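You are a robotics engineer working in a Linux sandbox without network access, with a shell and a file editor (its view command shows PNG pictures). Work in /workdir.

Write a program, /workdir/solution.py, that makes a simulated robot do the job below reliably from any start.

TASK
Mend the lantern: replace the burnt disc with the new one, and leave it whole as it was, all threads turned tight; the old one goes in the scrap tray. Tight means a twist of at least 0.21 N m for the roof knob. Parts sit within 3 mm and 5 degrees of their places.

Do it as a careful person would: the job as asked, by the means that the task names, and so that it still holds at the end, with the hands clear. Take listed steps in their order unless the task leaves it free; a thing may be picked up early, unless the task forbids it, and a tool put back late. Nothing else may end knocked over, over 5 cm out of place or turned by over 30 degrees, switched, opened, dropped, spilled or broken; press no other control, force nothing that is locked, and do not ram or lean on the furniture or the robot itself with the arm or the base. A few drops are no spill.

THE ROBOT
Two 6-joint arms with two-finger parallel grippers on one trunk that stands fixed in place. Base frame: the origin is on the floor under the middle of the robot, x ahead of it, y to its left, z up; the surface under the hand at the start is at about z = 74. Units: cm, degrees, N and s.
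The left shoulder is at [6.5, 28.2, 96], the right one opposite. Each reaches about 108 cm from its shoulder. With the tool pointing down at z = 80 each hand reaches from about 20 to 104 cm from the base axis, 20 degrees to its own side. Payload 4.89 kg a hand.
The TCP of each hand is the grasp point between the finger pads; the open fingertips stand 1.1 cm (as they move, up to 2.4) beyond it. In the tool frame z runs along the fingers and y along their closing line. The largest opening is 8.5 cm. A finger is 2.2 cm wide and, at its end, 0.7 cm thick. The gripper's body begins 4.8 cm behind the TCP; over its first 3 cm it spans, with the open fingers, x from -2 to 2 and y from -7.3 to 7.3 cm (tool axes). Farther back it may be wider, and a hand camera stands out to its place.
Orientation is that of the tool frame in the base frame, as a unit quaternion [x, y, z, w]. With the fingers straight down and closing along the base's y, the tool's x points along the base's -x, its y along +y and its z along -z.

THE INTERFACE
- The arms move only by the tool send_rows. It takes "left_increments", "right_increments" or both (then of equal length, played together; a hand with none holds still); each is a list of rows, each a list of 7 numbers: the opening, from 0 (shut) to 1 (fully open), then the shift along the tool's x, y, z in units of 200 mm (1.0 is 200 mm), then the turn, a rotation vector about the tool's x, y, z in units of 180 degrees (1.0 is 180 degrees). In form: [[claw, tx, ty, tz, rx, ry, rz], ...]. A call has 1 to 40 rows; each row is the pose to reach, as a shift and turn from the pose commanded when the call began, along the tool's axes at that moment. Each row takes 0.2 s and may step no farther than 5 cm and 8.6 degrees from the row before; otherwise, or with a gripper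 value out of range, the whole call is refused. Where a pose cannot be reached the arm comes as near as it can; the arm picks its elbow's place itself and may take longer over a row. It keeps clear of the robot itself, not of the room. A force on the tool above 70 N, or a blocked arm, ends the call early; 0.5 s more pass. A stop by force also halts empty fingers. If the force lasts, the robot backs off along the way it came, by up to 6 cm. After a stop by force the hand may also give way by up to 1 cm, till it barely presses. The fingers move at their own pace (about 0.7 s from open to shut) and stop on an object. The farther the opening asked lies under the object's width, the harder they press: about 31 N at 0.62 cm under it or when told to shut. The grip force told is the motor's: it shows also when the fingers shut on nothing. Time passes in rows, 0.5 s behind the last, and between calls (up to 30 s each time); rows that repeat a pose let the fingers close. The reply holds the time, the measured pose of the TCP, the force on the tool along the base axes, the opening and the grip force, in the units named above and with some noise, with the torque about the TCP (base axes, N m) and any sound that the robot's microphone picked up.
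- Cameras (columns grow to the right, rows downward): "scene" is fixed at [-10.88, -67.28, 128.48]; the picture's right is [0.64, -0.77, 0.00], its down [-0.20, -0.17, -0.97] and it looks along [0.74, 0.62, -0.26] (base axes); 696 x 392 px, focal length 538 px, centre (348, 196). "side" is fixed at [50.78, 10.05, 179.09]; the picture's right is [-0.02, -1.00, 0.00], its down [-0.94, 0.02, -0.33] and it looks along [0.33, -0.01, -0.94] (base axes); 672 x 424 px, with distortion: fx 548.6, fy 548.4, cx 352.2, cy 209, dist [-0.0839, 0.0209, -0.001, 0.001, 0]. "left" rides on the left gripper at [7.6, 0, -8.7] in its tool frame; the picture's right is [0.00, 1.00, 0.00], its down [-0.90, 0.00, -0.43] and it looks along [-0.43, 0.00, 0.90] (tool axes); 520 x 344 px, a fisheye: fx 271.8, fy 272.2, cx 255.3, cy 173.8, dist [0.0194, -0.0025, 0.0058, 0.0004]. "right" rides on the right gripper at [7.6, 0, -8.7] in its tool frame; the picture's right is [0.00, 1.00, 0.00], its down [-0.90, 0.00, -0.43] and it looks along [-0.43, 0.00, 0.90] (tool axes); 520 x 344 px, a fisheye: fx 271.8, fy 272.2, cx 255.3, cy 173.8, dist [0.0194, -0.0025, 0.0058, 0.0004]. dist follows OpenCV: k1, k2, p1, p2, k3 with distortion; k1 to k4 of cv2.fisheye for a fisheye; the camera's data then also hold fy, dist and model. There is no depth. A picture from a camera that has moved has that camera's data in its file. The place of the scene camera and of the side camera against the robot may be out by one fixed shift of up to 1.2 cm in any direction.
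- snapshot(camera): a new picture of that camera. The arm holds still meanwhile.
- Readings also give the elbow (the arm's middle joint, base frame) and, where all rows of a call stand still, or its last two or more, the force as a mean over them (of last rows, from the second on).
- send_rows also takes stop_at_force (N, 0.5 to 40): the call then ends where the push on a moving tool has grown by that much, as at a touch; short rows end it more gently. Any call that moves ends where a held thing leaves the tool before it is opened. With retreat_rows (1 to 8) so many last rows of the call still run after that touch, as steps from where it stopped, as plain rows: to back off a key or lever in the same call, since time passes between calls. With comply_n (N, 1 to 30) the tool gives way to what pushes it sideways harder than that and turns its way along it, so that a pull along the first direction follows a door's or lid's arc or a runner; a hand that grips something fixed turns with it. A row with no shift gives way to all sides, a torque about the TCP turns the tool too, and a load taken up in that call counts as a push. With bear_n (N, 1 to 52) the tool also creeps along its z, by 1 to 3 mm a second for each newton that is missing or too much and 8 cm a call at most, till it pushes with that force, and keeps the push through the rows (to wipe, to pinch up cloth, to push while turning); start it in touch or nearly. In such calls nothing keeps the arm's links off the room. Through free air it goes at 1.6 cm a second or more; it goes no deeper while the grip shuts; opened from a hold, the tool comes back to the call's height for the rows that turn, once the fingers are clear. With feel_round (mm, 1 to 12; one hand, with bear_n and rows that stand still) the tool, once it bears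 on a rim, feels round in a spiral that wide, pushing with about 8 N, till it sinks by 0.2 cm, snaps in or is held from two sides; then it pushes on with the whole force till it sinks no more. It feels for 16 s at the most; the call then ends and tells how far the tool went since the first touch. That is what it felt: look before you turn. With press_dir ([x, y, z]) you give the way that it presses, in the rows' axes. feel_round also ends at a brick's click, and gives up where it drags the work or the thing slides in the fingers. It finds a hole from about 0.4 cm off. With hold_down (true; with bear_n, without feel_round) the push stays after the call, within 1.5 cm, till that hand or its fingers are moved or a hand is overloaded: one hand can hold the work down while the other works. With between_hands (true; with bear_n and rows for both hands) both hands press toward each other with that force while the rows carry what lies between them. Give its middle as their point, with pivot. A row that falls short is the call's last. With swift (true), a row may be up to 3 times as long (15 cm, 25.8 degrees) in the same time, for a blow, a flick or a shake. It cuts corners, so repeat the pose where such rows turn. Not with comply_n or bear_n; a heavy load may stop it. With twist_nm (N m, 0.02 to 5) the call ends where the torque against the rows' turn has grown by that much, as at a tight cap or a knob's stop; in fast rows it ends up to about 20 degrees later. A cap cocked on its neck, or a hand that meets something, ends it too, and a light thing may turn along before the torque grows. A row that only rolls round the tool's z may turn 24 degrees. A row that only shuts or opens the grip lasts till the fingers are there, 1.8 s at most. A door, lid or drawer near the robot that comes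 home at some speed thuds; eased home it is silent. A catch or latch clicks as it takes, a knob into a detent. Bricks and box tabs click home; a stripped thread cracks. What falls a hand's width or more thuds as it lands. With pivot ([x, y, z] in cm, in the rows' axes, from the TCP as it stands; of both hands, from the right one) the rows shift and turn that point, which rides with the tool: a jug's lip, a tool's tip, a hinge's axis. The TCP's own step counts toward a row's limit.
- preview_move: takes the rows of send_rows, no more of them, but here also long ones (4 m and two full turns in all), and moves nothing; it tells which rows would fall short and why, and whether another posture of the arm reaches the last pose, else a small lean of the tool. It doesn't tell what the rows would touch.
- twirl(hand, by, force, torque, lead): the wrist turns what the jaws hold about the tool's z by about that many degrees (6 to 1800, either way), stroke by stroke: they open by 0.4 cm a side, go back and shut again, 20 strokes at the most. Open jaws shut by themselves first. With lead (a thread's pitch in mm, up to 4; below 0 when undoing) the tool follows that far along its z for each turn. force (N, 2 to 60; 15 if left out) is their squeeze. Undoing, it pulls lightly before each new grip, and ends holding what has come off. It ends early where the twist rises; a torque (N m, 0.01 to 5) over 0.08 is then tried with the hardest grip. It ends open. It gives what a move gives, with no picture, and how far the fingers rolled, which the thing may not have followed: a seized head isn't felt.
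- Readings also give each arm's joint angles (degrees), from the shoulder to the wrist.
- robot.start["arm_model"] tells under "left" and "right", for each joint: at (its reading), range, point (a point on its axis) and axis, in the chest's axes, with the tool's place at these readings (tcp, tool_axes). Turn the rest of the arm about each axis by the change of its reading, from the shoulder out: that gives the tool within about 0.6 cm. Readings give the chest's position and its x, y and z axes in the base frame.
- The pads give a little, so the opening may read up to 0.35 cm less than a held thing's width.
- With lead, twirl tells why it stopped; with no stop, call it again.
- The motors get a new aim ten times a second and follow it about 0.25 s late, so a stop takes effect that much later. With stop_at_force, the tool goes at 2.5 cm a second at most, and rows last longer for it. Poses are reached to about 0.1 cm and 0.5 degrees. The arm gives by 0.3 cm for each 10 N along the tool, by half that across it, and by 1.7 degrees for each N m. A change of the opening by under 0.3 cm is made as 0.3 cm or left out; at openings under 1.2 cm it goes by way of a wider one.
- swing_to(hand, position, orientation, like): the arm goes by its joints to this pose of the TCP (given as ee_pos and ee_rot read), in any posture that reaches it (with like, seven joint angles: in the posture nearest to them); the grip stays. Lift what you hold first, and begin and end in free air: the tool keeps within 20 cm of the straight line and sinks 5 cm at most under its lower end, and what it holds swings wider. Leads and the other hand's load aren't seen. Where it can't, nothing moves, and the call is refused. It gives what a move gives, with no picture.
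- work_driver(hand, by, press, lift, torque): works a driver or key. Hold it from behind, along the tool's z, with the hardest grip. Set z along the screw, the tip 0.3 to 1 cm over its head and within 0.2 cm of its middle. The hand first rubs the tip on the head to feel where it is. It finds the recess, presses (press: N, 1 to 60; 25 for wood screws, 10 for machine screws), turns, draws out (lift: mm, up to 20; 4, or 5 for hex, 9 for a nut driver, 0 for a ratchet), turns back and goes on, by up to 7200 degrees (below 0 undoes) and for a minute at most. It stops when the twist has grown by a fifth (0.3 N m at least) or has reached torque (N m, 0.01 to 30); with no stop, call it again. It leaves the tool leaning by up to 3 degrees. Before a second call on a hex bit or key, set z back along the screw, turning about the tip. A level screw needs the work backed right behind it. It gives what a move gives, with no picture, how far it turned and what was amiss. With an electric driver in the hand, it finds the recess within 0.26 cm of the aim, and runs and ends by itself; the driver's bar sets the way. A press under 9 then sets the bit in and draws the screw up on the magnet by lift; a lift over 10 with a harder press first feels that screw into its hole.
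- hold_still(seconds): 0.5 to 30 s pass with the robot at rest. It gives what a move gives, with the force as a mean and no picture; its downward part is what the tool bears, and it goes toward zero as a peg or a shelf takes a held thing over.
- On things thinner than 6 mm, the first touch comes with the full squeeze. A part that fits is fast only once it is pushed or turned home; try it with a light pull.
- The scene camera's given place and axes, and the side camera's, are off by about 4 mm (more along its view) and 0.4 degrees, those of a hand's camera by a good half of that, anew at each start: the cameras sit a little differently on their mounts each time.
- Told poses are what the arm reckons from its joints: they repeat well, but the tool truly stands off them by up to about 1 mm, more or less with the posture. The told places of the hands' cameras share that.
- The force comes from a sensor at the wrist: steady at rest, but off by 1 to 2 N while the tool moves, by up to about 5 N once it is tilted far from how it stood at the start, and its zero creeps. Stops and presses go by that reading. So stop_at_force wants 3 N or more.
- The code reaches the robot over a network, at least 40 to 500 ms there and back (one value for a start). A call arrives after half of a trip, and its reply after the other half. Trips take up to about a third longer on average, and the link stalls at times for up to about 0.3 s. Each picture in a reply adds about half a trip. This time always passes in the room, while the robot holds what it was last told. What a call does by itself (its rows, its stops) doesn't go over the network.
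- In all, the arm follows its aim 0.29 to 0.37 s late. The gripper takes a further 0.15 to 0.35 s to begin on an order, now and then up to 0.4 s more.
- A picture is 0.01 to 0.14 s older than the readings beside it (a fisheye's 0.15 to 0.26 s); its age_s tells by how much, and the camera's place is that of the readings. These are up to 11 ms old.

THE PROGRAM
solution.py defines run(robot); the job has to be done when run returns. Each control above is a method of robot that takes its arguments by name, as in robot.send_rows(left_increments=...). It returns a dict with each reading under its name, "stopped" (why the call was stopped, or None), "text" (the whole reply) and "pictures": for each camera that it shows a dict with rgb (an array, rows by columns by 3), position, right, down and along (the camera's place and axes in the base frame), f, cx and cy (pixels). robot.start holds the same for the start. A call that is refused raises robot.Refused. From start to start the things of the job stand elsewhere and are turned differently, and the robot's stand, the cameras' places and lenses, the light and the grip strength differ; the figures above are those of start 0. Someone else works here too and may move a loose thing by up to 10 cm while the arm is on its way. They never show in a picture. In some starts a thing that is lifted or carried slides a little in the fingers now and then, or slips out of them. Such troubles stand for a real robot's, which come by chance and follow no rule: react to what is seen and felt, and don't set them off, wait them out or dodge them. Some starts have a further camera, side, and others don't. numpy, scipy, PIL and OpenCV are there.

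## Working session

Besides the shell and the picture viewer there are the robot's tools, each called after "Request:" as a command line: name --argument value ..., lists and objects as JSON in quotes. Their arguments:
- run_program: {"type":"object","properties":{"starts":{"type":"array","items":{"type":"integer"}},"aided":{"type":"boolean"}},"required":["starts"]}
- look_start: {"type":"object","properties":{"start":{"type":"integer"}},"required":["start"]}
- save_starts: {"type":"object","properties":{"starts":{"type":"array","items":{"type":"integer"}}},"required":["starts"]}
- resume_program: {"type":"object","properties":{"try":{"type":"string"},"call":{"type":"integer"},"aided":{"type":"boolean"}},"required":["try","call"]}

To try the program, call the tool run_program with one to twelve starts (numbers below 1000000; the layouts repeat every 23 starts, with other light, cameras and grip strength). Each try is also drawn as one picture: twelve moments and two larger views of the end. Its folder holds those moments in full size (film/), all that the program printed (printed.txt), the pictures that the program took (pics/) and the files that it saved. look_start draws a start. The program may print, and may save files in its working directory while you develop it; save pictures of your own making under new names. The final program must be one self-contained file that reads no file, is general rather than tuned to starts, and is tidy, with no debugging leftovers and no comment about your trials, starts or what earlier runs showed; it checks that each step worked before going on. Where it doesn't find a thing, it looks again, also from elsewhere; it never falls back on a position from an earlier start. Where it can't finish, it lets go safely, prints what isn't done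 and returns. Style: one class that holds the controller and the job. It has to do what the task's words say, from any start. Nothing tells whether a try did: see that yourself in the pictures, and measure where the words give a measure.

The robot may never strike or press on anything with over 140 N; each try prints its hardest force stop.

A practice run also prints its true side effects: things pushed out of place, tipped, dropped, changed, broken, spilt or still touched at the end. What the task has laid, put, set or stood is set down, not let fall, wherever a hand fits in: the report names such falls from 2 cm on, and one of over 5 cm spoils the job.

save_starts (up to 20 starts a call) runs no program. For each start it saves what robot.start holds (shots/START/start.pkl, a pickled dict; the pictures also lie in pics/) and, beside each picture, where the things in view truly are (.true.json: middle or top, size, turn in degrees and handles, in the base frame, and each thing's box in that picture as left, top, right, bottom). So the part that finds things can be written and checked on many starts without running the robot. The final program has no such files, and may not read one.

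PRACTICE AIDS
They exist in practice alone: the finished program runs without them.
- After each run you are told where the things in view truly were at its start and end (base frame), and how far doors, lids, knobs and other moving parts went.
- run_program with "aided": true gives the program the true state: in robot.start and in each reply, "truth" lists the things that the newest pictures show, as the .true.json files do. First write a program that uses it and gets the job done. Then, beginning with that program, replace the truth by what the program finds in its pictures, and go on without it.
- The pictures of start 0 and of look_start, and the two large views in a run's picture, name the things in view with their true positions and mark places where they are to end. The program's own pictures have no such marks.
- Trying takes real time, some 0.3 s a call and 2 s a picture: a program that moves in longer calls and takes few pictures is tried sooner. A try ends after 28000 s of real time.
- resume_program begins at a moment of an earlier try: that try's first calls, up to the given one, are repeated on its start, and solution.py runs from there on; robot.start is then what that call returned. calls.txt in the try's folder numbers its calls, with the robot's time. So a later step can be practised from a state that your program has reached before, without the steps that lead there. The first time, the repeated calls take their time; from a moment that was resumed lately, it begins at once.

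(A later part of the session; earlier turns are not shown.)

```bash
cd /workdir && sed -n 1,520p src/b_job.py
```

```text
def tool(yaw, lean=0.0, bank=0.0):
    """The axes of a tool that points down, turned by yaw, with its fingers leaning ahead and banked to the left."""
    return Rotation.from_euler("ZYX", [yaw, -lean, bank], degrees=True).as_matrix() * [-1, 1, -1]


def heading(hand, point):
    """The direction of an arm whose wrist is over the point."""
    x, y, _ = point - BASES[hand]
    return np.degrees(np.arctan2(y, x) + np.sign(BASES[hand][1]) * np.arcsin(WRIST_OFFSET / np.hypot(x, y)))


def arm_shape(hand, place, axes):
    """Balls that cover hand and wrist at a pose, and how far arm and wrist are from the ends of their ranges."""
    wrist = place - TOOL * axes[:, 2]
    across = tool(heading(hand, wrist))[:, 1]
    link = np.cross(axes[:, 2], across)
    joint = wrist - WRIST_LINK * link / np.linalg.norm(link)
    forearm = joint + np.sign(BASES[hand][1]) * WRIST_OFFSET * across
    balls = np.vstack([np.c_[place + HAND[:, :3] @ axes.T, HAND[:, 3]],
                       np.c_[[wrist, joint, (joint + forearm) / 2, forearm], [6.0] * 4]])
    stretch = np.linalg.norm(forearm - BASES[hand])
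    roll = np.degrees(np.arctan2(across @ axes[:, 0], across @ axes[:, 1]))
    return balls, min(ARM - stretch, stretch - 25, (WRIST_ROLL - abs(roll)) / 10)


def between(start, end, step, turn):
    """Poses from after the start to the end, no more than step and turn apart."""
    rotation = Rotation.from_matrix(start[1].T @ end[1]).as_rotvec()
    count = np.ceil(max(np.linalg.norm(end[0] - start[0]) / step, np.degrees(np.linalg.norm(rotation)) / turn, 1))
    return [(start[0] + (end[0] - start[0]) * t, start[1] @ Rotation.from_rotvec(rotation * t).as_matrix())
            for t in np.arange(1, count + 1) / count]


def grasp_offset(part, axes):
    """Where the middle of an upright part's foot lies in the tool frame when it is gripped well.

    The globe is pinched by its wall, the others by their hubs, as low as the fingertips may go.
    """
    slant = -axes[2, 0]
    pad = np.array([0.9 * slant, -6.0 if part.kind == "globe" else 0.0, TIP])
    return pad - (part.shoulder + 0.15 + (PAD - abs(pad[0])) * abs(slant)) * axes[2]


def lean_of(up):
    """How far the tool leans when the vertical points this way in its own frame."""
    return np.degrees(np.arctan2(-up[0], -up[2]))


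def posture(place, axes, near):
    """A pose as x, y, z, yaw, lean and bank, with the yaw within half a turn of the given one."""
    yaw, pitch, bank = Rotation.from_matrix(axes * [-1, 1, -1]).as_euler("ZYX", degrees=True)
    return np.array([*place, near + (yaw - near + 180) % 360 - 180, -pitch, bank])


def need(condition, trouble):
    """Breaks off the present step unless the condition holds."""
    if not condition:
        raise RuntimeError(trouble)


class LanternRepair:
    """Controls the robot, one hand at a time, and does the job."""

    def __init__(self, robot):
        self.robot, self.reading = robot, robot.start
        self.hand, self.held, self.span = "left", None, 0.0
        self.aim = {hand: self.pose(hand) for hand in BASES}
        self.claw = dict.fromkeys(BASES, 1.0)
        self.mounting = {hand: np.zeros(6) for hand in BASES}
        self.gains = dict.fromkeys(BASES, 1.0)
        self.gains = {hand: white_balance(self.read_picture(hand, robot.start)) for hand in BASES}
        self.parts = lantern_parts()
        self.knob, self.roof, self.globe, *_, self.burnt, self.new = self.parts
        self.rod = self.tray = None
        self.cells = grid(np.array([75.0, 20.0, BENCH]), 70, 1.0)
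        self.bare = np.zeros(self.cells.shape[:2], bool)

    # Moving

    def pose(self, hand=None):
        """A hand's measured place and axes."""
        hand = hand or self.hand
        return np.array(self.reading[hand + "_ee_pos"]), Rotation.from_quat(self.reading[hand + "_ee_rot"]).as_matrix()

    def width(self, hand=None):
        return self.reading[(hand or self.hand) + "_grip_width"]

    def send(self, poses, **options):
        """Takes the working hand through the poses; tells why it stopped, if it did."""
        place, axes = self.aim[self.hand]
        rows = [[float(value) for value in (self.claw[self.hand], *((there - place) @ axes / 20),
                                            *(Rotation.from_matrix(axes.T @ turned).as_rotvec() / np.pi))]
                for there, turned in poses]
        self.reading = self.robot.send_rows(**{self.hand + "_increments": rows}, **options)
        stopped = self.reading["stopped"]
        if stopped and "row's line" in stopped:
            way = poses[-1][0] - place
            self.aim[self.hand] = place + way * ((self.pose()[0] - place) @ way) / (way @ way), axes
        else:
            self.aim[self.hand] = self.pose() if stopped or "bear_n" in options else poses[-1]
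        if self.held and (self.width() < self.span - 0.35 or "left the tool" in (stopped or "")):
            part = self.held
            part.place, part.lost, self.held = np.append(self.foot()[:2], BENCH), True, None
            raise RuntimeError(f"the {part.name} slipped out of the fingers")
        return stopped

    def move(self, *corners):
        """Goes through free air in straight lines, and trues up the aim by where the hand arrived."""
        poses = []
        for start, end in zip([self.aim[self.hand], *corners], corners):
            poses += between(start, end, 3.2, 8.2)
        poses.append(poses[-1])
        for first in range(0, len(poses), 40):
            stopped = self.send(poses[first:first + 40])
            need(not stopped, f"a move was stopped: {stopped}")
        (place, axes), measured = self.aim[self.hand], self.pose()
        halfway = Rotation.from_matrix([axes, measured[1]]).mean().as_matrix()
        self.aim[self.hand] = measured if np.linalg.norm(measured[0] - place) > 0.15 else (
            (place + measured[0]) / 2, halfway)

    def probe(self, place, force):
        """Goes slowly to a place, unless the push grows by this force first; tells if it did."""
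        start = self.aim[self.hand]
        step = max(0.25, np.linalg.norm(place - start[0]) / 39)
        return bool(self.send(between(start, (place, start[1]), step, 8.0), stop_at_force=force))

    def roll(self, turn, rise=0.0, **options):
        """Rolls an upright tool anticlockwise, after setting the fingers; tells if it was stopped."""
        place, axes = self.aim[self.hand]
        poses = [(place - rise * t * axes[:, 2], axes @ Rotation.from_euler("z", -turn * t, degrees=True).as_matrix())
                 for t in np.linspace(0, 1, int(abs(turn) / 23) + 2)]
        return bool(self.send(poses + poses[-1:], **options))

    def grip(self, opening):
        self.claw[self.hand] = min(opening / OPEN, 1.0)
        self.send([self.aim[self.hand]])

    def things(self, without=None, drift=0.0):
        """What stands on the bench, as upright cylinders: x, y, top, radius.

        The globe is the one loose thing that is tall enough to meet the hand; drift widens it.
        """
        shapes = []
        for part in self.parts:
            if part.place is not None and part is not without and part is not self.held:
                brim = part.height if part is self.globe or part.lost else part.shoulder
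                shapes += [(*part.place + part.height * UP, part.width / 2),
                           (*part.place + brim * UP, part.radius + drift * (part is self.globe and not part.mounted))]
        if self.rod is not None:
            shapes += [(*self.rod + [0, side, top], radius)
                       for side, top, radius in ((0, ROD_TOP, 0.4), (0, 5.0, 7.0), (-8.5, 3.0, 3.0), (8.5, 3.0, 3.0))]
        if self.tray:
            shapes += [(x, y, BENCH + TRAY_TOP, 0.7) for x, y in self.tray.walls]
        return np.reshape(shapes, (-1, 4))

    def underside(self, place, axes):
        """With the hand at a pose: the point under the held part's middle that is level with its lowest edge."""
        part = self.held
        return place + axes @ part.offset - part.radius * np.hypot(*(axes @ part.up)[:2]) * UP

    def room(self, hand, place, axes, things):
        """The least gap between the things and a hand with its load, and the arm's spare reach."""
        balls, spare = arm_shape(hand, place, axes)
        spread = np.zeros(len(balls))
        if self.held:
            balls = np.vstack([balls, [*self.underside(place, axes), 0.0]])
            spread = np.append(spread, self.held.radius)
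        things = things[:, None]
        beside = np.linalg.norm(balls[:, :2] - things[..., :2], axis=2) - things[..., 3] - spread
        above = balls[:, 2] - things[..., 2]
        return (np.hypot(np.maximum(beside, 0), np.maximum(above, 0)) - balls[:, 3]).min(initial=50), spare

    def fits(self, hand, place, axes, things, gap):
        """Whether a hand reaches a pose and keeps this gap to the things there."""
        room, spare = self.room(hand, place, axes, things)
        return room > gap and spare > 1.5

    def choose(self, hand, ways, things, gap):
        """Of some poses (place, axes, merit), the one with the most merit, room and reach for a hand, or None.

        The tool must be steep enough to keep the wrist and the camera off the bench.
        """
        choices = []
        for place, axes, merit in ways:
            room, spare = self.room(hand, place, axes, things)
            spare = min(spare, arm_shape(hand, place + 12 * UP, axes)[1])
            if room > gap and spare > 1.0 and axes[2, 2] < -0.62 and axes[2, 0] > -0.72:
                choices.append((merit + min(room, 2.5) + min(spare, 2.5), place, axes))
        return max(choices, key=lambda choice: choice[0])[1:] if choices else None

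    def travel(self, place, axes):
        """Goes to a pose over all things in the way; a load is kept low wherever the bench is clear."""
        joints, things = self.reading[self.hand + "_joint angles"], self.things(drift=DRIFT)
        start = posture(*self.aim[self.hand], joints[-1] - joints[0])
        end = posture(place, axes, heading(self.hand, place))
        way = np.linspace(start, end, int(np.linalg.norm((end - start) / [3, 3, np.inf, 8, 8, 8])) + 2)
        if self.held:
            way[1:-1, 2] = [max(way[:, 2].min(), BENCH + MARGIN - self.underside(0, tool(*step[3:]))[2])
                            for step in way[1:-1]]
        for step in way:
            while step[2] < BENCH + 45 and self.room(self.hand, step[:3], tool(*step[3:]), things)[0] < MARGIN:
                step[2] += 0.5
        gaps = np.linalg.norm(way[:, None, :2] - way[:, :2], axis=2)
        way[:, 2] = (maximum_filter1d(way[:, 2], 3) - SLOPE * gaps).max(1)
        self.move(*[(step[:3], tool(*step[3:])) for step in way], (place, axes))

    def use(self, hand):
        """Makes this the working hand, after sending the other one to rest."""
        if hand != self.hand:
            self.rest()
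            self.hand = hand

    def rest(self):
        self.travel(REST[self.hand], tool(heading(self.hand, REST[self.hand])))

    # Looking

    def read_picture(self, hand, reply):
        """The picture from a hand's camera in a reply."""
        view = remounted(make_view(reply["pictures"][hand], self.gains[hand]), self.mounting[hand])
        hide_fingers(view, *self.pose(hand), self.width(hand))
        return view

    def look(self):
        """A new picture from the working hand's camera."""
        return self.read_picture(self.hand, self.robot.snapshot(camera=self.hand))

    def look_at(self, point, distance):
        """A picture of a point from as straight above as a hand can get."""
        choices = [(hand, tool(heading(hand, point), lean)) for lean in (0, 12, 24, 36, 48)
                   for hand in sorted(BASES, key=lambda hand: hand != self.hand)]
        choices.sort(key=lambda choice: choice[1][2, 2] + 0.12 * (choice[0] != self.hand))
        for hand, axes in choices:
            place = point - distance * axes[:, 2]
            if self.fits(hand, place, axes, self.things(), MARGIN):
                self.use(hand)
                self.travel(place, axes)
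                if self.claw[hand] < 1:
                    self.grip(OPEN)
                return self.look()
        raise RuntimeError("no hand gets a view of the place")

    def look_round(self, point, distance):
        """Close pictures of a point from several sides."""
        for hand in BASES:
            sides = []
            for turns in ((-110, -70, -35), (110, 70, 35), (0,)):
                ways = [tool(heading(hand, point) + turn, lean) for turn, lean in product(turns, (15, 0, 30, 45))]
                sides += [axes for axes in ways
                          if self.fits(hand, point - distance * axes[:, 2], axes, self.things(), MARGIN)][:1]
            if len(sides) > 1:
                self.use(hand)
                views = []
                for axes in sides:
                    self.travel(point - distance * axes[:, 2], axes)
                    views.append(self.look())
                return views
        return []

    def known(self, without):
        """The other parts whose places are known."""
        return [part for part in self.parts if part is not without and part.place is not None and not part.lost]

    def spot_in(self, view, part, centre, span):
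        """The place of a part on the bench in this view, away from the other known things."""
        others = [(other.place, other.radius + part.radius - 1.5) for other in self.known(part)]
        if part is self.knob:
            return spot_knob(view, centre, span, others)
        return search(view, part, centre, span, 0.6 if part is self.globe else 0.66, others)

    def survey(self):
        """Finds lantern, new disc and tray, and maps the bare bench."""
        self.use("right")
        self.use("left")
        for number, station in enumerate(STATIONS):
            view = self.look_at(station, 36)
            self.bare |= bare_bench(view, self.cells)
            if self.rod is None:
                knob = search(view, self.knob, station + self.knob.seat * UP, 30, 0.62)
                if knob is not None and search(view, self.roof, knob - self.roof.height * UP, 1.0, 0.3) is not None:
                    self.set_rod(knob)
            if self.new.place is None:
                self.new.place = self.spot_in(view, self.new, station, 30)
            self.tray = find_tray(view) or self.tray
            if number >= 3 and self.rod is not None and self.new.place is not None and self.tray:
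                return
        need(self.rod is not None, "the lantern was not found")
        need(self.new.place is not None, "the new disc was not found")

    def set_rod(self, place):
        self.rod = np.append(place[:2], BENCH)
        for part in self.parts:
            if part.mounted:
                part.place = self.rod + part.seat * UP

    def calibrate(self):
        """Finds the rod and the left camera's true mounting from views of the roof from several sides."""
        self.use("left")
        self.mounting["left"], views = np.zeros(6), []
        for turn, lean, back, height in ((-100, 0, 0, 24), (100, 0, 0, 24), (0, 25, 9, 26), (0, 0, 0, 24.5)):
            yaw = heading("left", self.rod) + turn
            self.travel(self.rod + height * UP + back * tool(yaw)[:, 0], tool(yaw, lean))
            views.append(self.look())
        edges = self.roof.edges[:2] + [(radius, height + self.roof.height, side, weight)
                                       for radius, height, side, weight in self.knob.edges]
        mounting, roof, agreement = fit_mounting(views, edges, self.roof.place)
        need(agreement > 0.4, "the views of the roof do not agree")
        self.mounting["left"] = mounting
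        self.set_rod(roof)

    def inspect(self, part, near):
        """The foot and the upward axis of a part that may lie near a point, or None."""
        views = self.look_round(near, 7.5 if part is self.knob else 15)
        if not views:
            return None
        return fit_knob(views, near) if part is self.knob else fit_fallen(views, part, near)

    def locate(self, part):
        """Looks for a part: on the rod if it was lost near it, about its last place, then all over the bench.

        Gives its foot and its upward axis if it does not stand as it should.
        """
        last, seat = np.append(part.place[:2], BENCH), self.rod + part.seat * UP
        if part.lost and np.linalg.norm(last - self.rod) < 16:
            self.use("left")
            if search(self.look_at(self.rod + 10 * UP, 17), part, seat, 0.6, 0.48) is not None:
                part.place, part.mounted, part.lost = seat, True, False
                return None
        part.mounted = False
        for point in [last] + sorted(STATIONS, key=lambda station: np.linalg.norm(station - last)):
            view = self.look_at(point, 27 if point is last else 36)
            place = self.spot_in(view, part, point, 30)
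            if place is not None and not part.lost and part is not self.knob:
                part.place = np.append(place[:2], BENCH)
                return None
            spots = [] if place is None else [place + part.edges[0][1] * UP]
            if part is not self.knob:
                rims = [other.place + height * UP for other in self.known(part) for height in (0, other.height)]
                spots += spot_fallen(view, part, point, rims + [self.rod + 5 * UP])
            for foot, up in filter(None, (self.inspect(part, spot) for spot in spots)):
                middle = foot + part.height / 2 * up
                top = middle[2] + part.height / 2 * abs(up[2]) + part.radius * np.hypot(*up[:2])
                part.lost = up[2] < 0.999 or foot[2] > BENCH + 0.3
                part.place = np.append(middle[:2], top - part.height if part.lost else BENCH)
                return (foot, up) if part.lost else None
        raise RuntimeError(f"the {part.name} was not found")

    def locate_tray(self):
        """Looks for the tray from above, about its last place and then all over the bench."""
        for point in [self.tray.place] * bool(self.tray) + STATIONS:
            tray = find_tray(self.look_at(point, 32))
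            if tray and np.linalg.norm(tray.place - point) > 6:
                self.tray = tray
                tray = find_tray(self.look_at(tray.place, 32))
            if tray:
                self.tray = tray
                return
        raise RuntimeError("the scrap tray was not found")

    # Handling

    def lantern_axes(self, part):
        """The tool's axes for a part on the lantern."""
        return tool(heading("left", self.rod) + 90 * (part.kind == "globe"), part.lean)

    def stance(self, hand, part, place, leans, drift=0.0):
        """The best axes for a hand to grip a part at a place on the bench, or None.

        The way in which the part was set down is preferred, so that it goes back as it came off.
        """
        ways = []
        for lean, turn in product(leans, range(-75, 76, 15)):
            axes = tool(heading(hand, self.rod) + 90 * (part.kind == "globe") + turn, lean)
            merit = 2 * (axes[:, 1] @ part.facing > 0.995) - 0.01 * abs(turn) - 0.02 * lean
            ways.append((place - axes @ grasp_offset(part, axes), axes, merit))
        way = self.choose(hand, ways, self.things(part, drift), 0.8)
        return way and way[1]

    def berth(self, part, near, lean):
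        """A free patch of the bench close to the given place, and the axes for standing a part on it.

        Patches are preferred from which the way to the lantern leads over no other part.
        """
        cells, way = self.cells[..., :2], self.cells[..., :2] - self.rod[:2]
        cost = np.linalg.norm(self.cells - near, axis=2)
        free = cv2.distanceTransform(cv2.medianBlur(self.bare.astype(np.uint8), 5), cv2.DIST_L2, 5)
        for x, y, _, radius in self.things(part):
            free = np.minimum(free, np.linalg.norm(cells - [x, y], axis=2) - radius)
        for other in self.known(part):
            if not other.mounted:
                aside, wide = (other.place - self.rod)[:2], other.radius + (DRIFT + 4) * (other is self.globe)
                share = np.clip((way @ aside) / ((way * way).sum(2) + 1e-9), 0, 1)
                cost += 20 * (np.linalg.norm(aside - share[..., None] * way, axis=2) < part.radius + wide + 1)
        roomy = free > part.radius + 5
        for drift in (DRIFT, 0.0):
            for spot in self.cells[roomy][cost[roomy].argsort()[:1500:2]]:
                axes = self.stance(self.hand, part, spot, [lean], drift)
                if axes is not None:
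                    return spot, axes
        raise RuntimeError(f"there is no room for the {part.name}")

    def hover(self, part, axes, opening):
        """Stops over a part on the bench for a close look at where it stands by now."""
        self.travel(part.place - axes @ grasp_offset(part, axes) + 4.5 * UP, axes)
        self.grip(opening)
        view = self.look()
        if not self.mounting[self.hand].any():
            mounting, _, agreement = fit_mounting([view], part.edges, part.place)
            if agreement > 0.6:
                self.mounting[self.hand], view = mounting, remounted(view, mounting)
        seen = search(view, part, part.place, 1.5, 0.42)
        part.lost = seen is None
        need(not part.lost, f"the {part.name} is no longer where it was seen")
        part.place = np.append(seen[:2], part.place[2])

    def take(self, part, axes):
        """Grips a part where it stands."""
        offset = grasp_offset(part, axes)
        opening = part.width + (1.6 if part.kind == "globe" else 1.9)
        if part.mounted:
            there = part.place - axes @ offset
            self.travel(np.append(there[:2], max(BENCH + CLEAR + TIP + 0.3, there[2] + 4.5)), axes)
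            self.grip(opening)
        else:
            self.hover(part, axes, opening)
        self.seize(part, part.place - axes @ offset, part.place, UP, part.width)
        part.lost = False

    def seize(self, part, there, foot, up, width):
        """Goes on to a place and grips a part, given its foot, its upward axis and the width that it has there."""
        start, axes = self.aim[self.hand]
        self.probe(there, 6)
        part.lost = True
        need((there - self.pose()[0]) @ (there - start) < 0.3 * np.linalg.norm(there - start),
             f"the fingers met something on their way to the {part.name}")
        self.grip(0)
        need(width is None or abs(self.width() - width) < 0.35, f"the fingers did not get the {part.name}")
        self.held, self.span, part.offset, part.up = part, width or 0.0, (foot - there) @ axes, up @ axes

    def lift(self):
        """Raises the held part off the bench, or off the rod."""
        part, (place, axes) = self.held, self.aim[self.hand]
        foot = place + axes @ part.offset
        rise = BENCH + CLEAR - foot[2] if np.linalg.norm((foot - self.rod)[:2]) < 2 else 4.0
        need(rise < 0.1 or not self.probe(place + rise * UP, 15), f"the {part.name} does not come away")
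        part.mounted = False

    def foot(self):
        """Where the middle of the held part's foot is."""
        place, axes = self.pose()
        return place + axes @ self.held.offset

    def sense(self):
        """Sees how the held part sits in the fingers by now."""
        part, view, (place, axes) = self.held, self.look(), self.pose()
        foot, up = fit_held(view, part, self.foot(), axes @ part.up, axes[:, 1])
        part.offset, part.up = (foot - place) @ axes * [1, part is self.globe, 1], up @ axes * [1, 0, 1]

    def align(self, foot, axes):
        """Carries the held part to a place in the air and holds it upright there."""
        part = self.held
        self.travel(foot - axes @ part.offset, axes)
        self.sense()
        tilt = tilt_of(axes @ part.up)
        if np.linalg.norm(tilt) > (4 if part is self.knob else 2):
            axes = upright(-tilt) @ axes
        if np.linalg.norm(foot - axes @ part.offset - self.aim[self.hand][0]) > 0.4:
            self.move((foot - axes @ part.offset, axes))
            self.sense()

    def lower(self, foot, force=4):
        """Lowers the held part till it stands; tells how far over the given place it ended."""
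        axes = self.aim[self.hand][1]
        self.probe(foot - 1.5 * UP - axes @ self.held.offset, force)
        if 0.35 < abs(self.foot()[2] - foot[2]) < 2:
            self.sense()
        return self.foot()[2] - foot[2]

    def feel(self):
        """Feels round for the rod with the held part's hole."""
        axes = self.aim[self.hand][1]
        self.send([self.aim[self.hand]] * 3, bear_n=8, feel_round=6, press_dir=[float(v) for v in -axes[2]])

    def release(self, part, place):
        """Lets go of a part that stands at this place, and draws the fingers off it."""
        part.place, part.facing, self.held = place, self.aim[self.hand][1][:, 1], None
        self.grip(part.width + 1.7)
        there, axes = self.aim[self.hand]
        self.move((np.append(there[:2], max(there[2] + 4.5, (BENCH + CLEAR + TIP + 0.3) * part.mounted)), axes))

    def set_down(self, place, axes, height=4.0):
        """Stands the held part at a place, coming down from this height over it."""
        self.align(place + height * UP, axes)
        if abs(self.lower(place)) > 0.9:
            self.bare &= np.linalg.norm((self.cells - place)[..., :2], axis=2) > self.held.radius
            raise RuntimeError(f"the {self.held.name} did not come to stand where it should")
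        self.release(self.held, np.append(self.foot()[:2], place[2]))

    def shift(self, part, near):
        """Moves a part that stands on the bench closer to a place, with either hand."""
        for hand in BASES:
            axes = self.stance(hand, part, part.place, (0, 10, 20, 30, 40))
            if axes is not None:
                self.use(hand)
                berth = self.berth(part, near, lean_of(axes[2]))
                self.take(part, axes)
                self.lift()
                return self.set_down(*berth)
        raise RuntimeError(f"no hand gets at the {part.name}")

    def fetch(self, hand, part, lean):
        """Takes up a part from the bench, after shifting it to the middle if this hand cannot get at it."""
        if self.stance(hand, part, part.place, [lean]) is None:
            self.shift(part, MIDDLE)
        axes = self.stance(hand, part, part.place, [lean])
        need(axes is not None, f"the {hand} hand does not get at the {part.name}")
        self.use(hand)
        self.take(part, axes)
```

```bash
cd /workdir && sed -n 520,810p src/b_job.py
```

```text
        self.take(part, axes)
        self.lift()

    # Fallen parts

    def reach_for(self, part, ways):
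        """Takes the hand that best gets at one of some poses (place, axes, merit) into use, and gives that pose."""
        for gap, hand in product((0.8, -0.3), BASES):
            way = self.choose(hand, ways, self.things(part), gap)
            if way:
                self.use(hand)
                return way
        raise RuntimeError(f"no hand gets at the fallen {part.name}")

    def stand_up(self, part, foot, up):
        """Grips a tilted part in the usual way, the globe at either end, and stands it on a free patch."""
        middle, ways = foot + part.height / 2 * up, []
        for end, yaw, lean in product([up, -up][:1 + (part is self.globe)], range(0, 360, 15), range(-45, 46, 15)):
            grip = tool(yaw, lean)
            axes = upright(tilt_of(end)) @ grip
            ways.append((middle - (part.height / 2 - 0.1) * end - axes @ grasp_offset(part, grip), axes,
                         -4 * (axes[2, 2] + grip[2, 2])))
        there, axes = self.reach_for(part, ways)
        up = -up * np.sign(up @ axes[:, 2])
        berth = self.berth(part, self.rod + part.berth, lean_of(up @ axes))
        self.grip(part.width + 1.9)
        self.travel(there + 4.5 * up, axes)
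        self.seize(part, there, middle - part.height / 2 * up, up, part.width)
        self.lift()
        self.set_down(*berth)
        part.lost = False

    def turn_plate(self, part, foot, up):
        """Turns over a flat part that lies on its back or stands on its rim.

        The hand scoops up the rim banking one way, and lays the part down banking the other way.
        """
        face, inner, ways = up * np.sign(up[2]), part.radius - SCOOP_DEPTH, []
        frame = upright(tilt_of(face))
        for yaw, side, bank in product(range(0, 360, 15), (1, -1), (SCOOP_BANK, 70, 90)):
            axes, tips = frame @ tool(yaw, 0, side * bank), foot + 0.2 * up - side * inner * frame @ tool(yaw)[:, 1]
            if tips[2] > BENCH + SCOOP_HEIGHT - 0.4:
                tips[2] = max(tips[2], BENCH + SCOOP_HEIGHT)
                ways.append((tips - TIP * axes[:, 2], axes, 0.1 * (tips[2] - BENCH) - 2 * axes[2, 2]))
        there, axes = self.reach_for(part, ways)
        outward = np.cross(face, np.cross(face, axes[:, 2]))
        side, spot = np.sign(up @ axes[:, 1]), self.berth(part, self.rod + part.berth, 0)[0]
        lays = [(spot - side * inner * tool(yaw)[:, 1] + SCOOP_HEIGHT * UP, tool(yaw, 0, side * SCOOP_BANK))
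                for yaw in range(0, 360, 15)]
        way = self.choose(self.hand, [(tips - TIP * laid[:, 2], laid, 0) for tips, laid in lays], self.things(part), 0.8)
        need(way, f"there is no room to turn the {part.name} over")
        self.grip(SCOOP_OPENING)
        self.travel(there + 4 * outward, axes)
        self.seize(part, there, there + (TIP + inner + 0.4) * axes[:, 2], side * axes[:, 1], None)
        self.probe(there + (3 + 1.4 * part.radius) * UP, 15)
        low, laid = way
        ahead = np.append(laid[:2, 2] / np.hypot(*laid[:2, 2]), 0)
        touch = spot + part.radius * (ahead - laid[:, 2]) - laid @ part.offset
        self.travel(touch + 4 * UP, laid)
        self.probe(touch - 0.3 * UP, 3)
        part.place, self.held = spot, None
        self.grip(SCOOP_OPENING)
        self.probe(low, 8)
        self.move((low - 3.5 * ahead, laid), (low - 3.5 * ahead + 5 * UP, laid))

    def turn_knob(self, foot, up):
        """Brings the toppled knob from its dome to its side, or from its side to its foot.

        The hand takes it leaning one way and lays it down leaning the other.
        """
        knob, tilt, middle = self.knob, np.hypot(*tilt_of(up)), foot + KNOB_BAND * up
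        grips = [(tool(np.degrees(np.arctan2(-up[1], -up[0])) + turn, lean), 0.1 * lean - 0.3 * abs(turn))
                 for turn, lean in product((0, -12, 12, -24, 24), (30, 15, 0))]
        there, axes = self.reach_for(knob, [(middle - (TIP - 0.55) * grip[:, 2], grip, merit) for grip, merit in grips])
        spot = self.berth(knob, self.rod + knob.berth, 0)[0]
        laid = tool(heading(self.hand, spot) + 90, max(lean_of(axes[2]) - tilt + 90 * (tilt > 120), -60))
        self.grip(knob.width + 1.9)
        self.travel(there + 4.5 * UP, axes)
        self.seize(knob, there, middle, up, knob.width)
        self.lift()
        self.travel(spot + 5.5 * UP - laid @ knob.offset, laid)
        self.probe(spot - laid @ knob.offset, 4)
        self.release(knob, spot)

    def find(self, part):
        """Looks for a part, and stands it on the bench again if it has fallen over."""
        for _ in range(5):
            fallen = self.locate(part)
            if not fallen:
                return
            foot, up = fallen
            if part is self.globe or up[2] > 0.5:
                self.stand_up(part, foot, up)
            elif part is self.knob:
                self.turn_knob(foot, up)
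            else:
                self.turn_plate(part, foot, up)
        raise RuntimeError(f"the {part.name} does not stand up")

    # The knob

    def pull_test(self):
        """Whether the gripped knob is held by its thread."""
        place, axes = self.aim[self.hand]
        holds = self.probe(place + 1.0 * UP, 5)
        if holds:
            self.send([(place, axes)] * 2)
        return holds

    def unscrew(self):
        """Undoes the knob stroke by stroke, and ends holding it."""
        self.take(self.knob, tool(heading("left", self.rod) - STROKE / 2))
        self.held = None
        for _ in range(16):
            self.claw["left"] = 0.0
            self.roll(STROKE, STROKE / 360 * PITCH)
            need(abs(self.width() - self.knob.width) < 0.35, "the fingers lost the knob")
            self.knob.place = self.knob.place + STROKE / 360 * PITCH * UP
            if not self.pull_test():
                self.held = self.knob
                self.lift()
                self.roll(-STROKE / 2)
                return
            self.claw["left"] = (self.knob.width + 1.5) / OPEN
            self.roll(-STROKE)
        raise RuntimeError("the knob does not come off")

    def screw(self):
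        """Starts the held knob on its thread and runs it down."""
        self.align(self.rod + CLEAR * UP, tool(heading("left", self.rod) + STROKE / 2))
        if self.lower(self.rod + (ROD_TOP - 0.2) * UP) > 0.15:
            self.feel()
        self.roll(-STROKE, bear_n=4, twist_nm=0.15)
        need(self.pull_test(), "the knob did not take its thread")
        self.knob.place, self.knob.mounted, self.held = self.rod + (ROD_TOP - 0.3) * UP, True, None
        for stroke in range(14):
            self.claw["left"] = (self.knob.width + 1.5) / OPEN
            self.roll(STROKE)
            self.claw["left"] = 0.0
            if self.roll(-STROKE, -STROKE / 360 * PITCH, twist_nm=0.12):
                return need(stroke >= 3, "the knob binds before it is down")
        raise RuntimeError("the knob does not draw down")

    def tighten(self):
        """Turns the knob till it bears the final twist."""
        for _ in range(3):
            self.reading = self.robot.twirl(hand="left", by=360, force=30, lead=10 * PITCH, torque=TIGHT)
            self.aim["left"], self.claw["left"] = self.pose(), self.width() / OPEN
            if "torque asked" in (self.reading["stopped"] or ""):
                return
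        raise RuntimeError("the knob did not get tight")

    # The job

    def prepare(self, part):
        """Looks for a part whose place is in doubt, and moves the globe off if it is in the hand's way."""
        if part.lean and np.linalg.norm(self.globe.place - self.rod) < 30:
            self.find(self.globe)
            self.shift(self.globe, self.rod + self.globe.berth)
        if part.lost or not part.mounted:
            self.find(part)

    def dismount(self, part):
        """Takes a part off the lantern."""
        self.use("left")
        if part is self.knob:
            self.unscrew()
        else:
            self.take(part, self.lantern_axes(part))
            self.lift()

    def remove(self, part):
        """Takes a part off the lantern and parks it."""
        self.prepare(part)
        if part.mounted:
            self.use("left")
            berth = self.berth(part, self.rod + part.berth, part.lean)
            self.dismount(part)
            self.set_down(*berth)

    def install(self, part):
        """Puts a part in its place on the lantern."""
        self.prepare(part)
        if part.mounted:
            self.dismount(part)
        else:
            self.fetch("left", part, part.lean)
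        seat = target = self.rod + part.seat * UP
        if part is self.knob:
            self.screw()
            self.tighten()
        else:
            self.align(self.rod + CLEAR * UP, self.lantern_axes(part))
            for _ in range(4):
                if self.lower(target, 5) < 0.35:
                    break
                self.feel()
                target = np.append(self.foot()[:2], seat[2])
            need(abs(self.foot()[2] - seat[2]) < 0.35, f"the {part.name} does not go down to its seat")
        part.mounted = True
        self.release(part, seat)
        self.check_seat(part)

    def check_seat(self, part):
        """Makes sure that a part still sits in its place once the fingers are off it."""
        seen = search(self.look(), part, part.place, 0.6, 0.35)
        part.lost = seen is None or np.linalg.norm(seen - part.place) > 0.5
        need(not part.lost, f"the {part.name} does not sit in its place")

    def in_tray(self, part):
        """Looks whether a part lies in the tray."""
        self.locate_tray()
        self.locate(part)
        return np.linalg.norm(part.place - self.tray.place) < 4

    def scrap(self, part):
        """Lays a part in the tray."""
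        if self.in_tray(part):
            return
        if part.lost:
            self.find(part)
        floor = self.tray.place + TRAY_FLOOR * UP
        ways = [(hand, lean, self.stance(hand, part, floor, [lean])) for lean in (0, 8, 16, 24) for hand in BASES]
        ways = [way for way in ways if way[2] is not None]
        need(ways, "no hand gets into the tray")
        hand, lean, axes = ways[0]
        self.fetch(hand, part, lean)
        self.set_down(floor, axes, TRAY_TOP + MARGIN + 0.5)
        need(self.in_tray(part), f"the {part.name} is not in the tray")

    def let_go(self):
        """Stands what the hand holds on whatever is below it, and draws the open fingers back."""
        if self.held:
            part = self.held
            self.lower(np.append(self.foot()[:2], BENCH))
            part.place, part.lost, self.held = np.append(self.foot()[:2], BENCH), True, None
        if self.claw[self.hand] == 0:
            self.grip(self.width() + 1.7)
        place, axes = self.aim[self.hand]
        self.probe(place + 4 * UP, 15)

    def recover(self):
        """Gets the working hand empty and clear after a step has been broken off."""
        if self.held and not self.held.lost:
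            try:
                self.lift()
                return self.set_down(*self.berth(self.held, self.rod + self.held.berth, lean_of(self.held.up)))
            except RuntimeError as trouble:
                print(trouble)
        self.let_go()
        if not self.globe.mounted and not self.globe.lost:
            self.find(self.globe)

    def attempt(self, step, *parts):
        """Does a step, with fresh tries after any trouble; tells whether it got done."""
        for number in range(6):
            try:
                if number:
                    self.recover()
                step(*parts)
                return True
            except (RuntimeError, self.robot.Refused) as trouble:
                print(trouble)
        return False

    def steps(self):
        old = self.parts[:-1]
        return ([(self.survey,), (self.calibrate,)] + [(self.remove, part) for part in old]
                + [(self.install, part) for part in [self.new] + old[-2::-1]] + [(self.scrap, self.burnt)])

    def run(self):
        steps = self.steps()
        while steps and self.attempt(*steps[0]):
            steps.pop(0)
        if steps:
            self.attempt(self.let_go)
            print("Not done:", ", ".join(" the ".join([step.__name__] + [part.name for part in parts])
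                                         for step, *parts in steps))
        else:
            print("The lantern is mended, and the burnt disc lies in the scrap tray.")
        self.attempt(self.rest)


def run(robot):
    LanternRepair(robot).run()
```

```bash
cd /workdir && cat src/z_dev.py build.py rp.py x_drop.py land.py q3.py q4.py; ls runs | tail -30
```

```text
# ---------------------------------------------------------------- development harness
import pickle as _pk, functools as _ft, time as _tm, traceback as _tb, base64 as _b64, zlib as _zl
np.set_printoptions(precision=2, suppress=True, linewidth=200)
_out, _print = open('dev.txt', 'w'), print
def _log(*a): _print(*a, file=_out, flush=True)
def print(*a): _log('>>', *a); _print(*a)
_NAMES = {'knob': 'roof knob', 'roof': 'lantern roof', 'globe': 'lantern globe'}
class _Robot:
    def __init__(s, robot, n0=0):
        s.r, s.start, s.Refused, s.n, s.truth, s.t, s.log = robot, robot.start, robot.Refused, n0, {}, 0, []
        s.see(robot.start)
    def see(s, rep):
        s.t = rep.get('time_s', s.t)
        for t in rep.get('truth', []) or []: s.truth[t['name']] = dict(t, n=s.n)
    def __getattr__(s, name):
        def call(**kw):
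            rep = getattr(s.r, name)(**kw); s.n += 1; s.see(rep)
            s.log.append((s.n, name, kw, {k: v for k, v in rep.items() if k != 'pictures'}))
            extra = [l for l in rep['text'].split('\n') if not l.startswith(('left', 'right', 'chest', 'time', 'stopped in', 'taken', 'truth'))]
            if name != 'snapshot' and (extra or (rep.get('stopped') and "row's line" not in rep['stopped'])): _log(f'      !{s.n} {name}', (rep.get('stopped') or '')[:170], extra)
            return rep
        return call
def _fmt(a):
    if isinstance(a, SimpleNamespace): return getattr(a, 'name', 'view')
    if isinstance(a, np.ndarray) and a.shape == (3, 3): return 'yaw%.0f/lean%.0f/bank%.0f' % tuple(posture(UP, a, 0)[3:])
    if isinstance(a, list): return f'[{len(a)}]'
    if isinstance(a, float): return '%.2f' % a
    if callable(a): return a.__name__
    return str(a)
_depth = [0]
def _true(job, part):
    t = job.robot.truth.get(_NAMES.get(part.name, part.name))
    return '' if not t or t['n'] < job.robot.n - 1 else f"TRUE {t['centre']} zc-h/2 {t['centre'][2]-part.height/2:.2f} yaw {t['yaw']} tilt {t['tilt']}"
def _wrap(name, after=None, before=True):
    f = getattr(LanternRepair, name, None)
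    if f is None: return
    @_ft.wraps(f)
    def g(job, *a, **k):
        head = '  ' * _depth[0] + f"{name}({', '.join(map(_fmt, a))})"
        if before: _log(f'{job.robot.n:4d} {job.robot.t:6.1f} {head} [{job.hand}]')
        _depth[0] += 1
        try: out = f(job, *a, **k)
        finally: _depth[0] -= 1
        if after: _log(f'{job.robot.n:4d} {job.robot.t:6.1f} {head} ->', after(job, out, *a))
        return out
    setattr(LanternRepair, name, g)
def _state(j, *a):
    r, h = j.reading, j.hand
    return f"{_fmt(a[0])[:20]} at {j.pose()[0]} F {r[h+'_force']} Tz {r[h+'_wrist_torque'][2]} w {j.width()}"
for _n in ('remove', 'install', 'scrap', 'take', 'shift', 'set_down', 'fetch', 'recover', 'let_go', 'unscrew', 'screw', 'turn_knob', 'turn_plate', 'stand_up'): _wrap(_n)
_wrap('survey', lambda j, o: f"rod {j.rod} new {j.new.place} tray {j.tray and j.tray.place} {_true(j, j.new)}")
_wrap('calibrate', lambda j, o: f"rod {j.rod} mount {j.mounting['left']} {_true(j, j.roof)}")
_wrap('locate', lambda j, o, p: f"{p.place} mounted {p.mounted} lost {p.lost} {_true(j, p)}")
_wrap('locate_tray', lambda j, o: f"{j.tray.place} {j.robot.truth.get('scrap tray')}", False)
_wrap('sense', lambda j, o, *a: f"foot {j.foot()} d_offset {j.held.offset - grasp_offset(j.held, j.aim[j.hand][1])} up {np.degrees(j.pose()[1] @ j.held.up)[:2]} {_true(j, j.held)}", False)
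_wrap('check_seat', lambda j, o, p: _true(j, p), False)
_wrap('inspect', lambda j, o, p, near: (f"mid {o[0] + p.height / 2 * o[1]} tilt {np.hypot(*tilt_of(o[1])):.1f} up {o[1]}" if o else 'None') + ' ' + _true(j, p), False)
_wrap('reach_for', lambda j, o, *a: f'{j.hand} {o[0]} {_fmt(o[1])}', False)
_wrap('hover', lambda j, o, p, *a: f"{p.place} mount {j.mounting[j.hand] if j.hand == 'right' else ''} {_true(j, p)}", False)
for _n in ('probe', 'lower', 'feel', 'roll', 'tighten'): _wrap(_n, _state, False)
_wrap('grip', lambda j, o, w: _state(j, '') if w == 0 else '', False)
_search = search
def search(view, part, centre, span, *a, **k):
    t = _tm.process_time(); out = _search(view, part, centre, span, *a, **k)
    _log(' ' * 12 + '  ' * _depth[0] + f"search {part.name} near {centre} -> {out} {'' if out is None else match(view, part.edges, out)} ({_tm.process_time()-t:.1f}s)")
    return out
_attempt = LanternRepair.attempt
def _att(job, step, *parts):
    _saved.append((job.robot.n, _pk.dumps({k: v for k, v in vars(job).items() if k not in ('robot', 'cells', 'reading')})))
    return _attempt(job, step, *parts)
LanternRepair.attempt = _att
_saved = []
RESUME = None
EXTRA = None
def run(robot):
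    r = _Robot(robot, RESUME[1] if RESUME else 0); job = LanternRepair.__new__(LanternRepair) if RESUME else LanternRepair(r)
    try:
        if RESUME:
            vars(job).update(_pk.loads(_zl.decompress(_b64.b64decode(RESUME[2]))))
            job.robot, job.cells = r, grid(np.array([75.0, 20.0, BENCH]), 70, 1.0)
            job.reading = r.hold_still(seconds=0.5)
            for p, q in zip(job.parts, lantern_parts()): vars(p).update({k: v for k, v in vars(q).items() if k not in vars(p)})
            if EXTRA: EXTRA(job)
            steps = job.steps()[RESUME[0]:RESUME[3]]
            for step in steps: job.attempt(*step)
        else:
            job.run()
    except Exception:
        print(_tb.format_exc())
    finally:
        _pk.dump((_saved, r.log), open('log.pkl', 'wb'))
"""build.py final | dev [run step [last]]"""
import sys,pickle,zlib,base64
s=open('src/a_vision.py').read()+open('src/b_job.py').read()
if sys.argv[1]!='final':
    d=open('src/z_dev.py').read()
    if len(sys.argv)==3: d+=open(sys.argv[2]).read()
    if len(sys.argv)>3:
        saved,_=pickle.load(open(f'runs/{sys.argv[2]}/log.pkl','rb')); k=int(sys.argv[3]); n,st=saved[k]
        last=int(sys.argv[4]) if len(sys.argv)>4 else None
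        d=d.replace('RESUME = None',f'RESUME = ({k},{n},{base64.b64encode(zlib.compress(st))!r},{last})'); print('resume at call',n)
    s+=d
    if len(sys.argv)>5: s+=open(sys.argv[5]).read()
open('solution.py','w').write(s)
"""offline access to a run's pictures"""
import pickle,json,glob,sys,re,cv2,numpy as np
sys.path.insert(0,'/workdir')
exec(open('/workdir/src/a_vision.py').read()+open('/workdir/src/b_job.py').read())
np.set_printoptions(precision=2,suppress=True,linewidth=180)
class Run:
    def __init__(s,name):
        s.dir=f'/workdir/runs/{name}'; s.saved,s.log=pickle.load(open(s.dir+'/log.pkl','rb'))
        s.files=sorted(f for f in glob.glob(s.dir+'/pics/*.png') if not f.split('/')[-1].startswith('000'))
        s.shots={}; last=None; k=0
        for n,name,kw,rep in s.log:
            if name=='snapshot': s.shots[n]=(s.files[k],kw['camera'],last,rep); k+=1
            elif 'left_ee_pos' in rep: last=rep
        s.mount=pickle.loads(s.saved[-1][1])['mounting']; s.rod=pickle.loads(s.saved[-1][1])['rod']
        s.text=open((glob.glob(s.dir+'/dev.txt')+[s.dir+'/printed.txt'])[0]).read()
    def view(s,n,mount=True):
        f,h,r,rep=s.shots[n]; d=json.load(open(f[:-4]+'.json')); d['rgb']=cv2.imread(f)[:,:,::-1].copy()
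        v=make_view(d,s.gains(h)); v=remounted(v,s.mount[h]*mount)
        v.tcp=np.array(r[h+'_ee_pos']); v.tool=Rotation.from_quat(r[h+'_ee_rot']).as_matrix(); v.w=r[h+'_grip_width']; v.raw=d['rgb']
        hide_fingers(v,v.tcp,v.tool,v.w); v.truth={t['name']:t for t in rep.get('truth',[])}; return v
    def gains(s,h):
        f=s.dir+f'/pics/000_{h}.png'; d=json.load(open(f[:-4]+'.json')); d['rgb']=cv2.imread(f)[:,:,::-1].copy(); v=make_view(d)
        ax=v.axes.T@np.array([[0,1,0],[-.9,0,-.43],[-.43,0,.9]]); hide_fingers(v,v.place-ax@[7.6,0,-8.7],ax,8.5); return white_balance(v)
    def calls(s,pat): return [int(l.split()[0]) for l in s.text.split('\n') if re.search(pat,l)]
def show(v,items=(),k=1,mask=False):
    im=v.raw[:,:,::-1].astype(np.float32)
    if mask: im[v.clear<.5]+=[50,0,30]
    im=cv2.resize(np.clip(im,0,255).astype(np.uint8),None,fx=k,fy=k,interpolation=cv2.INTER_CUBIC)
    for i,(edges,place,tilt) in enumerate(items):
        px,_,due,seen=trace(v,outline(edges,40),np.array([place]),tilt)
        for u in px[0][seen[0]>0]: cv2.circle(im,tuple(np.round(((u+.5)*k-.5)*16).astype(int)),14,[(0,0,255),(255,0,0),(0,255,255)][i%3],-1,cv2.LINE_AA,4)
    return im
def tile(T,cols,out='/workdir/v/a.png'):
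    T=list(T)
    while len(T)%cols: T.append(np.zeros_like(T[0]))
    cv2.imwrite(out,np.vstack([np.hstack(T[i:i+cols]) for i in range(0,len(T),cols)]))
PARTS={p.name:p for p in lantern_parts()}

# practice only: lets parts fall on purpose, to exercise the recovery
import os as _os
_rng = np.random.default_rng(int.from_bytes(_os.urandom(4), 'little'))
_send, _drops, _quiet = LanternRepair.send, {}, [False]
CHANCE, MOST, TOPPLE = 0.3, 2, 2
def _look_true(job, part):
    job.use('left'); job.look_at(np.append(job.pose()[0][:2], BENCH), 30)
    t = job.robot.truth.get(_NAMES.get(part.name, part.name)); _log('LANDED', part.name, _true(job, part))
    if _true(job, part) and (t['tilt'] > 1 or t['centre'][2] - part.height / 2 > 74.2) and np.linalg.norm(t['centre'][:2] - job.rod[:2]) > 0.5:
        _log('SAMPLE', part.name, job.robot.n); job.look_round(np.array(t['centre']), 7.5 if part is job.knob else 15)
def _dropping(job, poses, **options):
    part = job.held
    if part and not part.lost and not _quiet[0] and set(options) <= {'stop_at_force'} and _drops.get(part.name, 0) < MOST and len(poses) > 2:
        high = [k for k, (p, a) in enumerate(poses[:-1]) if k and (p + a @ part.offset)[2] > BENCH + 10 and (np.linalg.norm((p + a @ part.offset - job.rod)[:2]) > 0.6 or part is job.knob)]
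        if high and _rng.random() < CHANCE:
            k = int(_rng.choice(high)); _drops[part.name] = _drops.get(part.name, 0) + 1
            place, axes = job.aim[job.hand]; poses = poses[:k + 4]
            rows = [[float(v) for v in ((part.width + 0.9) / OPEN * (i >= k - 2), *((t - place) @ axes / 20), *(Rotation.from_matrix(axes.T @ a).as_rotvec() / np.pi))] for i, (t, a) in enumerate(poses)]
            job.reading = job.robot.send_rows(**{job.hand + '_increments': rows}); job.aim[job.hand] = job.pose()
            _log('DROP', part.name, 'from', poses[k][0] + poses[k][1] @ part.offset - job.rod)
            foot = job.foot(); job.held = None; part.place, part.lost = np.append(foot[:2], BENCH), True; job.claw[job.hand] = (part.width + 0.9) / OPEN
            _look_true(job, part)
            raise RuntimeError(f'(dropped {part.name})')
    return _send(job, poses, **options)
LanternRepair.send = _dropping
def topple(job, part):
    _quiet[0] = True
    try:
        job.find(part); job.use('left')
        if part.mounted: return
        axes = job.stance('left', part, part.place, [45]); spot = part.place.copy()
        if axes is None: return
        laid = tool(heading('left', spot) + _rng.choice([-100, -70, 70, 100]), -45 if part is job.globe else -62)
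        job.take(part, axes); job.lift(); part.lost = True
        low = spot - job.underside(0, laid)
        job.travel(low + 3 * UP, laid); job.probe(low - 0.3 * UP, 3); job.release(part, spot)
        _log('TOPPLED', part.name); _look_true(job, part)
    finally: _quiet[0] = False
_steps = LanternRepair.steps
def _more(job):
    steps = _steps(job)
    for part in [job.parts[i] for i in _rng.choice([1, 2, 3, 4, 5, 6], TOPPLE, replace=False)]:
        at = max(i for i, s in enumerate(steps) if s[1:] and s[1] is part)
        steps.insert(at, (_ft.wraps(topple)(lambda p: topple(job, p)), part))
    return steps
LanternRepair.steps = _more
import glob,sys,re
for f in sorted(glob.glob(sys.argv[1]+'/dev.txt')):
    L=open(f).read().split('\n'); print('==',f.split('/')[1])
    for i,l in enumerate(L):
        if l.startswith('LANDED'):
            bad=i+1<len(L) and L[i+1].startswith('SAMPLE')
            prev=[x for x in L[max(0,i-4):i] if x.startswith(('DROP','TOPPLED'))]
            if bad or len(sys.argv)>2 or 'TRUE' not in l: print('  ',re.sub(r'\s+',' ',(prev[-1] if prev else '')),'|',l.split('TRUE')[-1], L[i+1].split()[-1] if bad else '')
from rp import *
import time
r=Run('016_start14'); q=Run('016_start23')
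for run,n,nm,c in ((r,175,'small louvre',[91,46.6,74]),(r,185,'small louvre',[85,46.6,74]),(q,134,'new disc',[84,13,74])):
    v=run.view(n); t=time.time(); g=rim_guesses(v,PARTS[nm],np.array(c,float),22,(1.5,9)); print(nm,time.time()-t)
    for sc,st in g[:6]: print('  ',round(sc,2),np.array(st))
for run,ns,nm,c in ((r,(175,178,185),'small louvre',[85,46.6,76]),(q,(134,137),'new disc',[84,11,75])):
    t=time.time(); print(fit_fallen([run.view(n) for n in ns],PARTS[nm],np.array(c,float)),time.time()-t)
from rp import *
import time
st=pickle.load(open('runs/016_start30/log.pkl','rb'))[0][9][1]
class Fake:
    class Refused(Exception): pass
    def __init__(s,j): s.j=j; s.p={h:j.aim[h] for h in BASES}; s.w={h:8.5 for h in BASES}; s.track=[]; s.jy={h:posture(*j.aim[h],0)[3] for h in BASES}
    def read(s):
        r={'stopped':None}
        for h,(p,a) in s.p.items(): r.update({h+'_ee_pos':p,h+'_ee_rot':Rotation.from_matrix(a).as_quat(),h+'_grip_width':s.w[h],h+'_joint angles':[0,s.jy[h]]})
        return r
    def send_rows(s,**k):
        h='left' if 'left_increments' in k else 'right'; p,a=s.p[h]; assert len(k[h+'_increments'])<=40
        for r in k[h+'_increments']:
            q=(p+a@np.array(r[1:4])*20,a@Rotation.from_rotvec(np.array(r[4:])*np.pi).as_matrix())
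            assert np.linalg.norm(q[0]-s.p[h][0])<5
            s.p[h]=q; s.jy[h]=posture(*q,s.jy[h])[3]; s.w[h]=max(r[0]*8.5,s.width); b,sp=arm_shape(h,*q)
            s.track.append((sp,(b[6:,2]-b[6:,3]).min()-74,s.j.underside(*q)[2]-74 if s.j.held else 99))
            if 'stop_at_force' in k and s.j.held and s.track[-1][2]<-0.05 and s.track[-1][2]<s.track[-2][2]-.01: break
        return s.read()
rng=np.random.default_rng(0); bad=0
for i in range(60):
    j=LanternRepair.__new__(LanternRepair); vars(j).update(pickle.loads(st)); j.cells=grid(np.array([75.0, 20.0, BENCH]), 70, 1.0); j.span=0
    f=j.robot=Fake(j); j.reading=f.read(); j.sense=lambda:None
    part=j.parts[i%7]; f.width=part.width; way=rng.uniform(0,6.3); d=rng.uniform(9+part.radius,20); c=j.rod+d*np.array([np.cos(way),np.sin(way),0])
    if any(np.linalg.norm((o.place-c)[:2])<o.radius+part.radius for o in j.known(part)): continue
    tilt=rng.choice([90,153]) if part is j.knob else rng.choice([90,20]) if part is j.globe else rng.choice([180,180,150,80,25])
    w=rng.uniform(0,6.3); up=upright(tilt*np.array([np.cos(w),np.sin(w)]))[:,2]
    foot=c+UP*(part.radius*np.hypot(*up[:2])+(part.height if tilt==180 else 0)); 
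    if part is j.knob: foot=c+1.5*UP-.9*up
    part.lost=True; part.place=c; t=time.time()
    try:
        if part is j.globe or up[2]>.5: j.stand_up(part,foot,up)
        elif part is j.knob: j.turn_knob(foot,up)
        else: j.turn_plate(part,foot,up)
        print(part.name,tilt,(c-j.rod)[:2].round(),j.hand,'min spare/body/load',np.min(f.track,0),len(f.track),'%.1fs'%(time.time()-t))
    except RuntimeError as e: print(part.name,tilt,(c-j.rod)[:2].round(),'FAIL',e,up)
013_start19
013_start2
013_start3
013_start5
014_start16
015_start16
016_start14
016_start23
016_start24
016_start27
016_start29
016_start30
016_start31
016_start32
016_start33
016_start36
016_start38
016_start39
017_start46
017_start47
017_start48
017_start49
017_start50
017_start51
017_start52
017_start53
017_start54
017_start55
017_start56
017_start57
```

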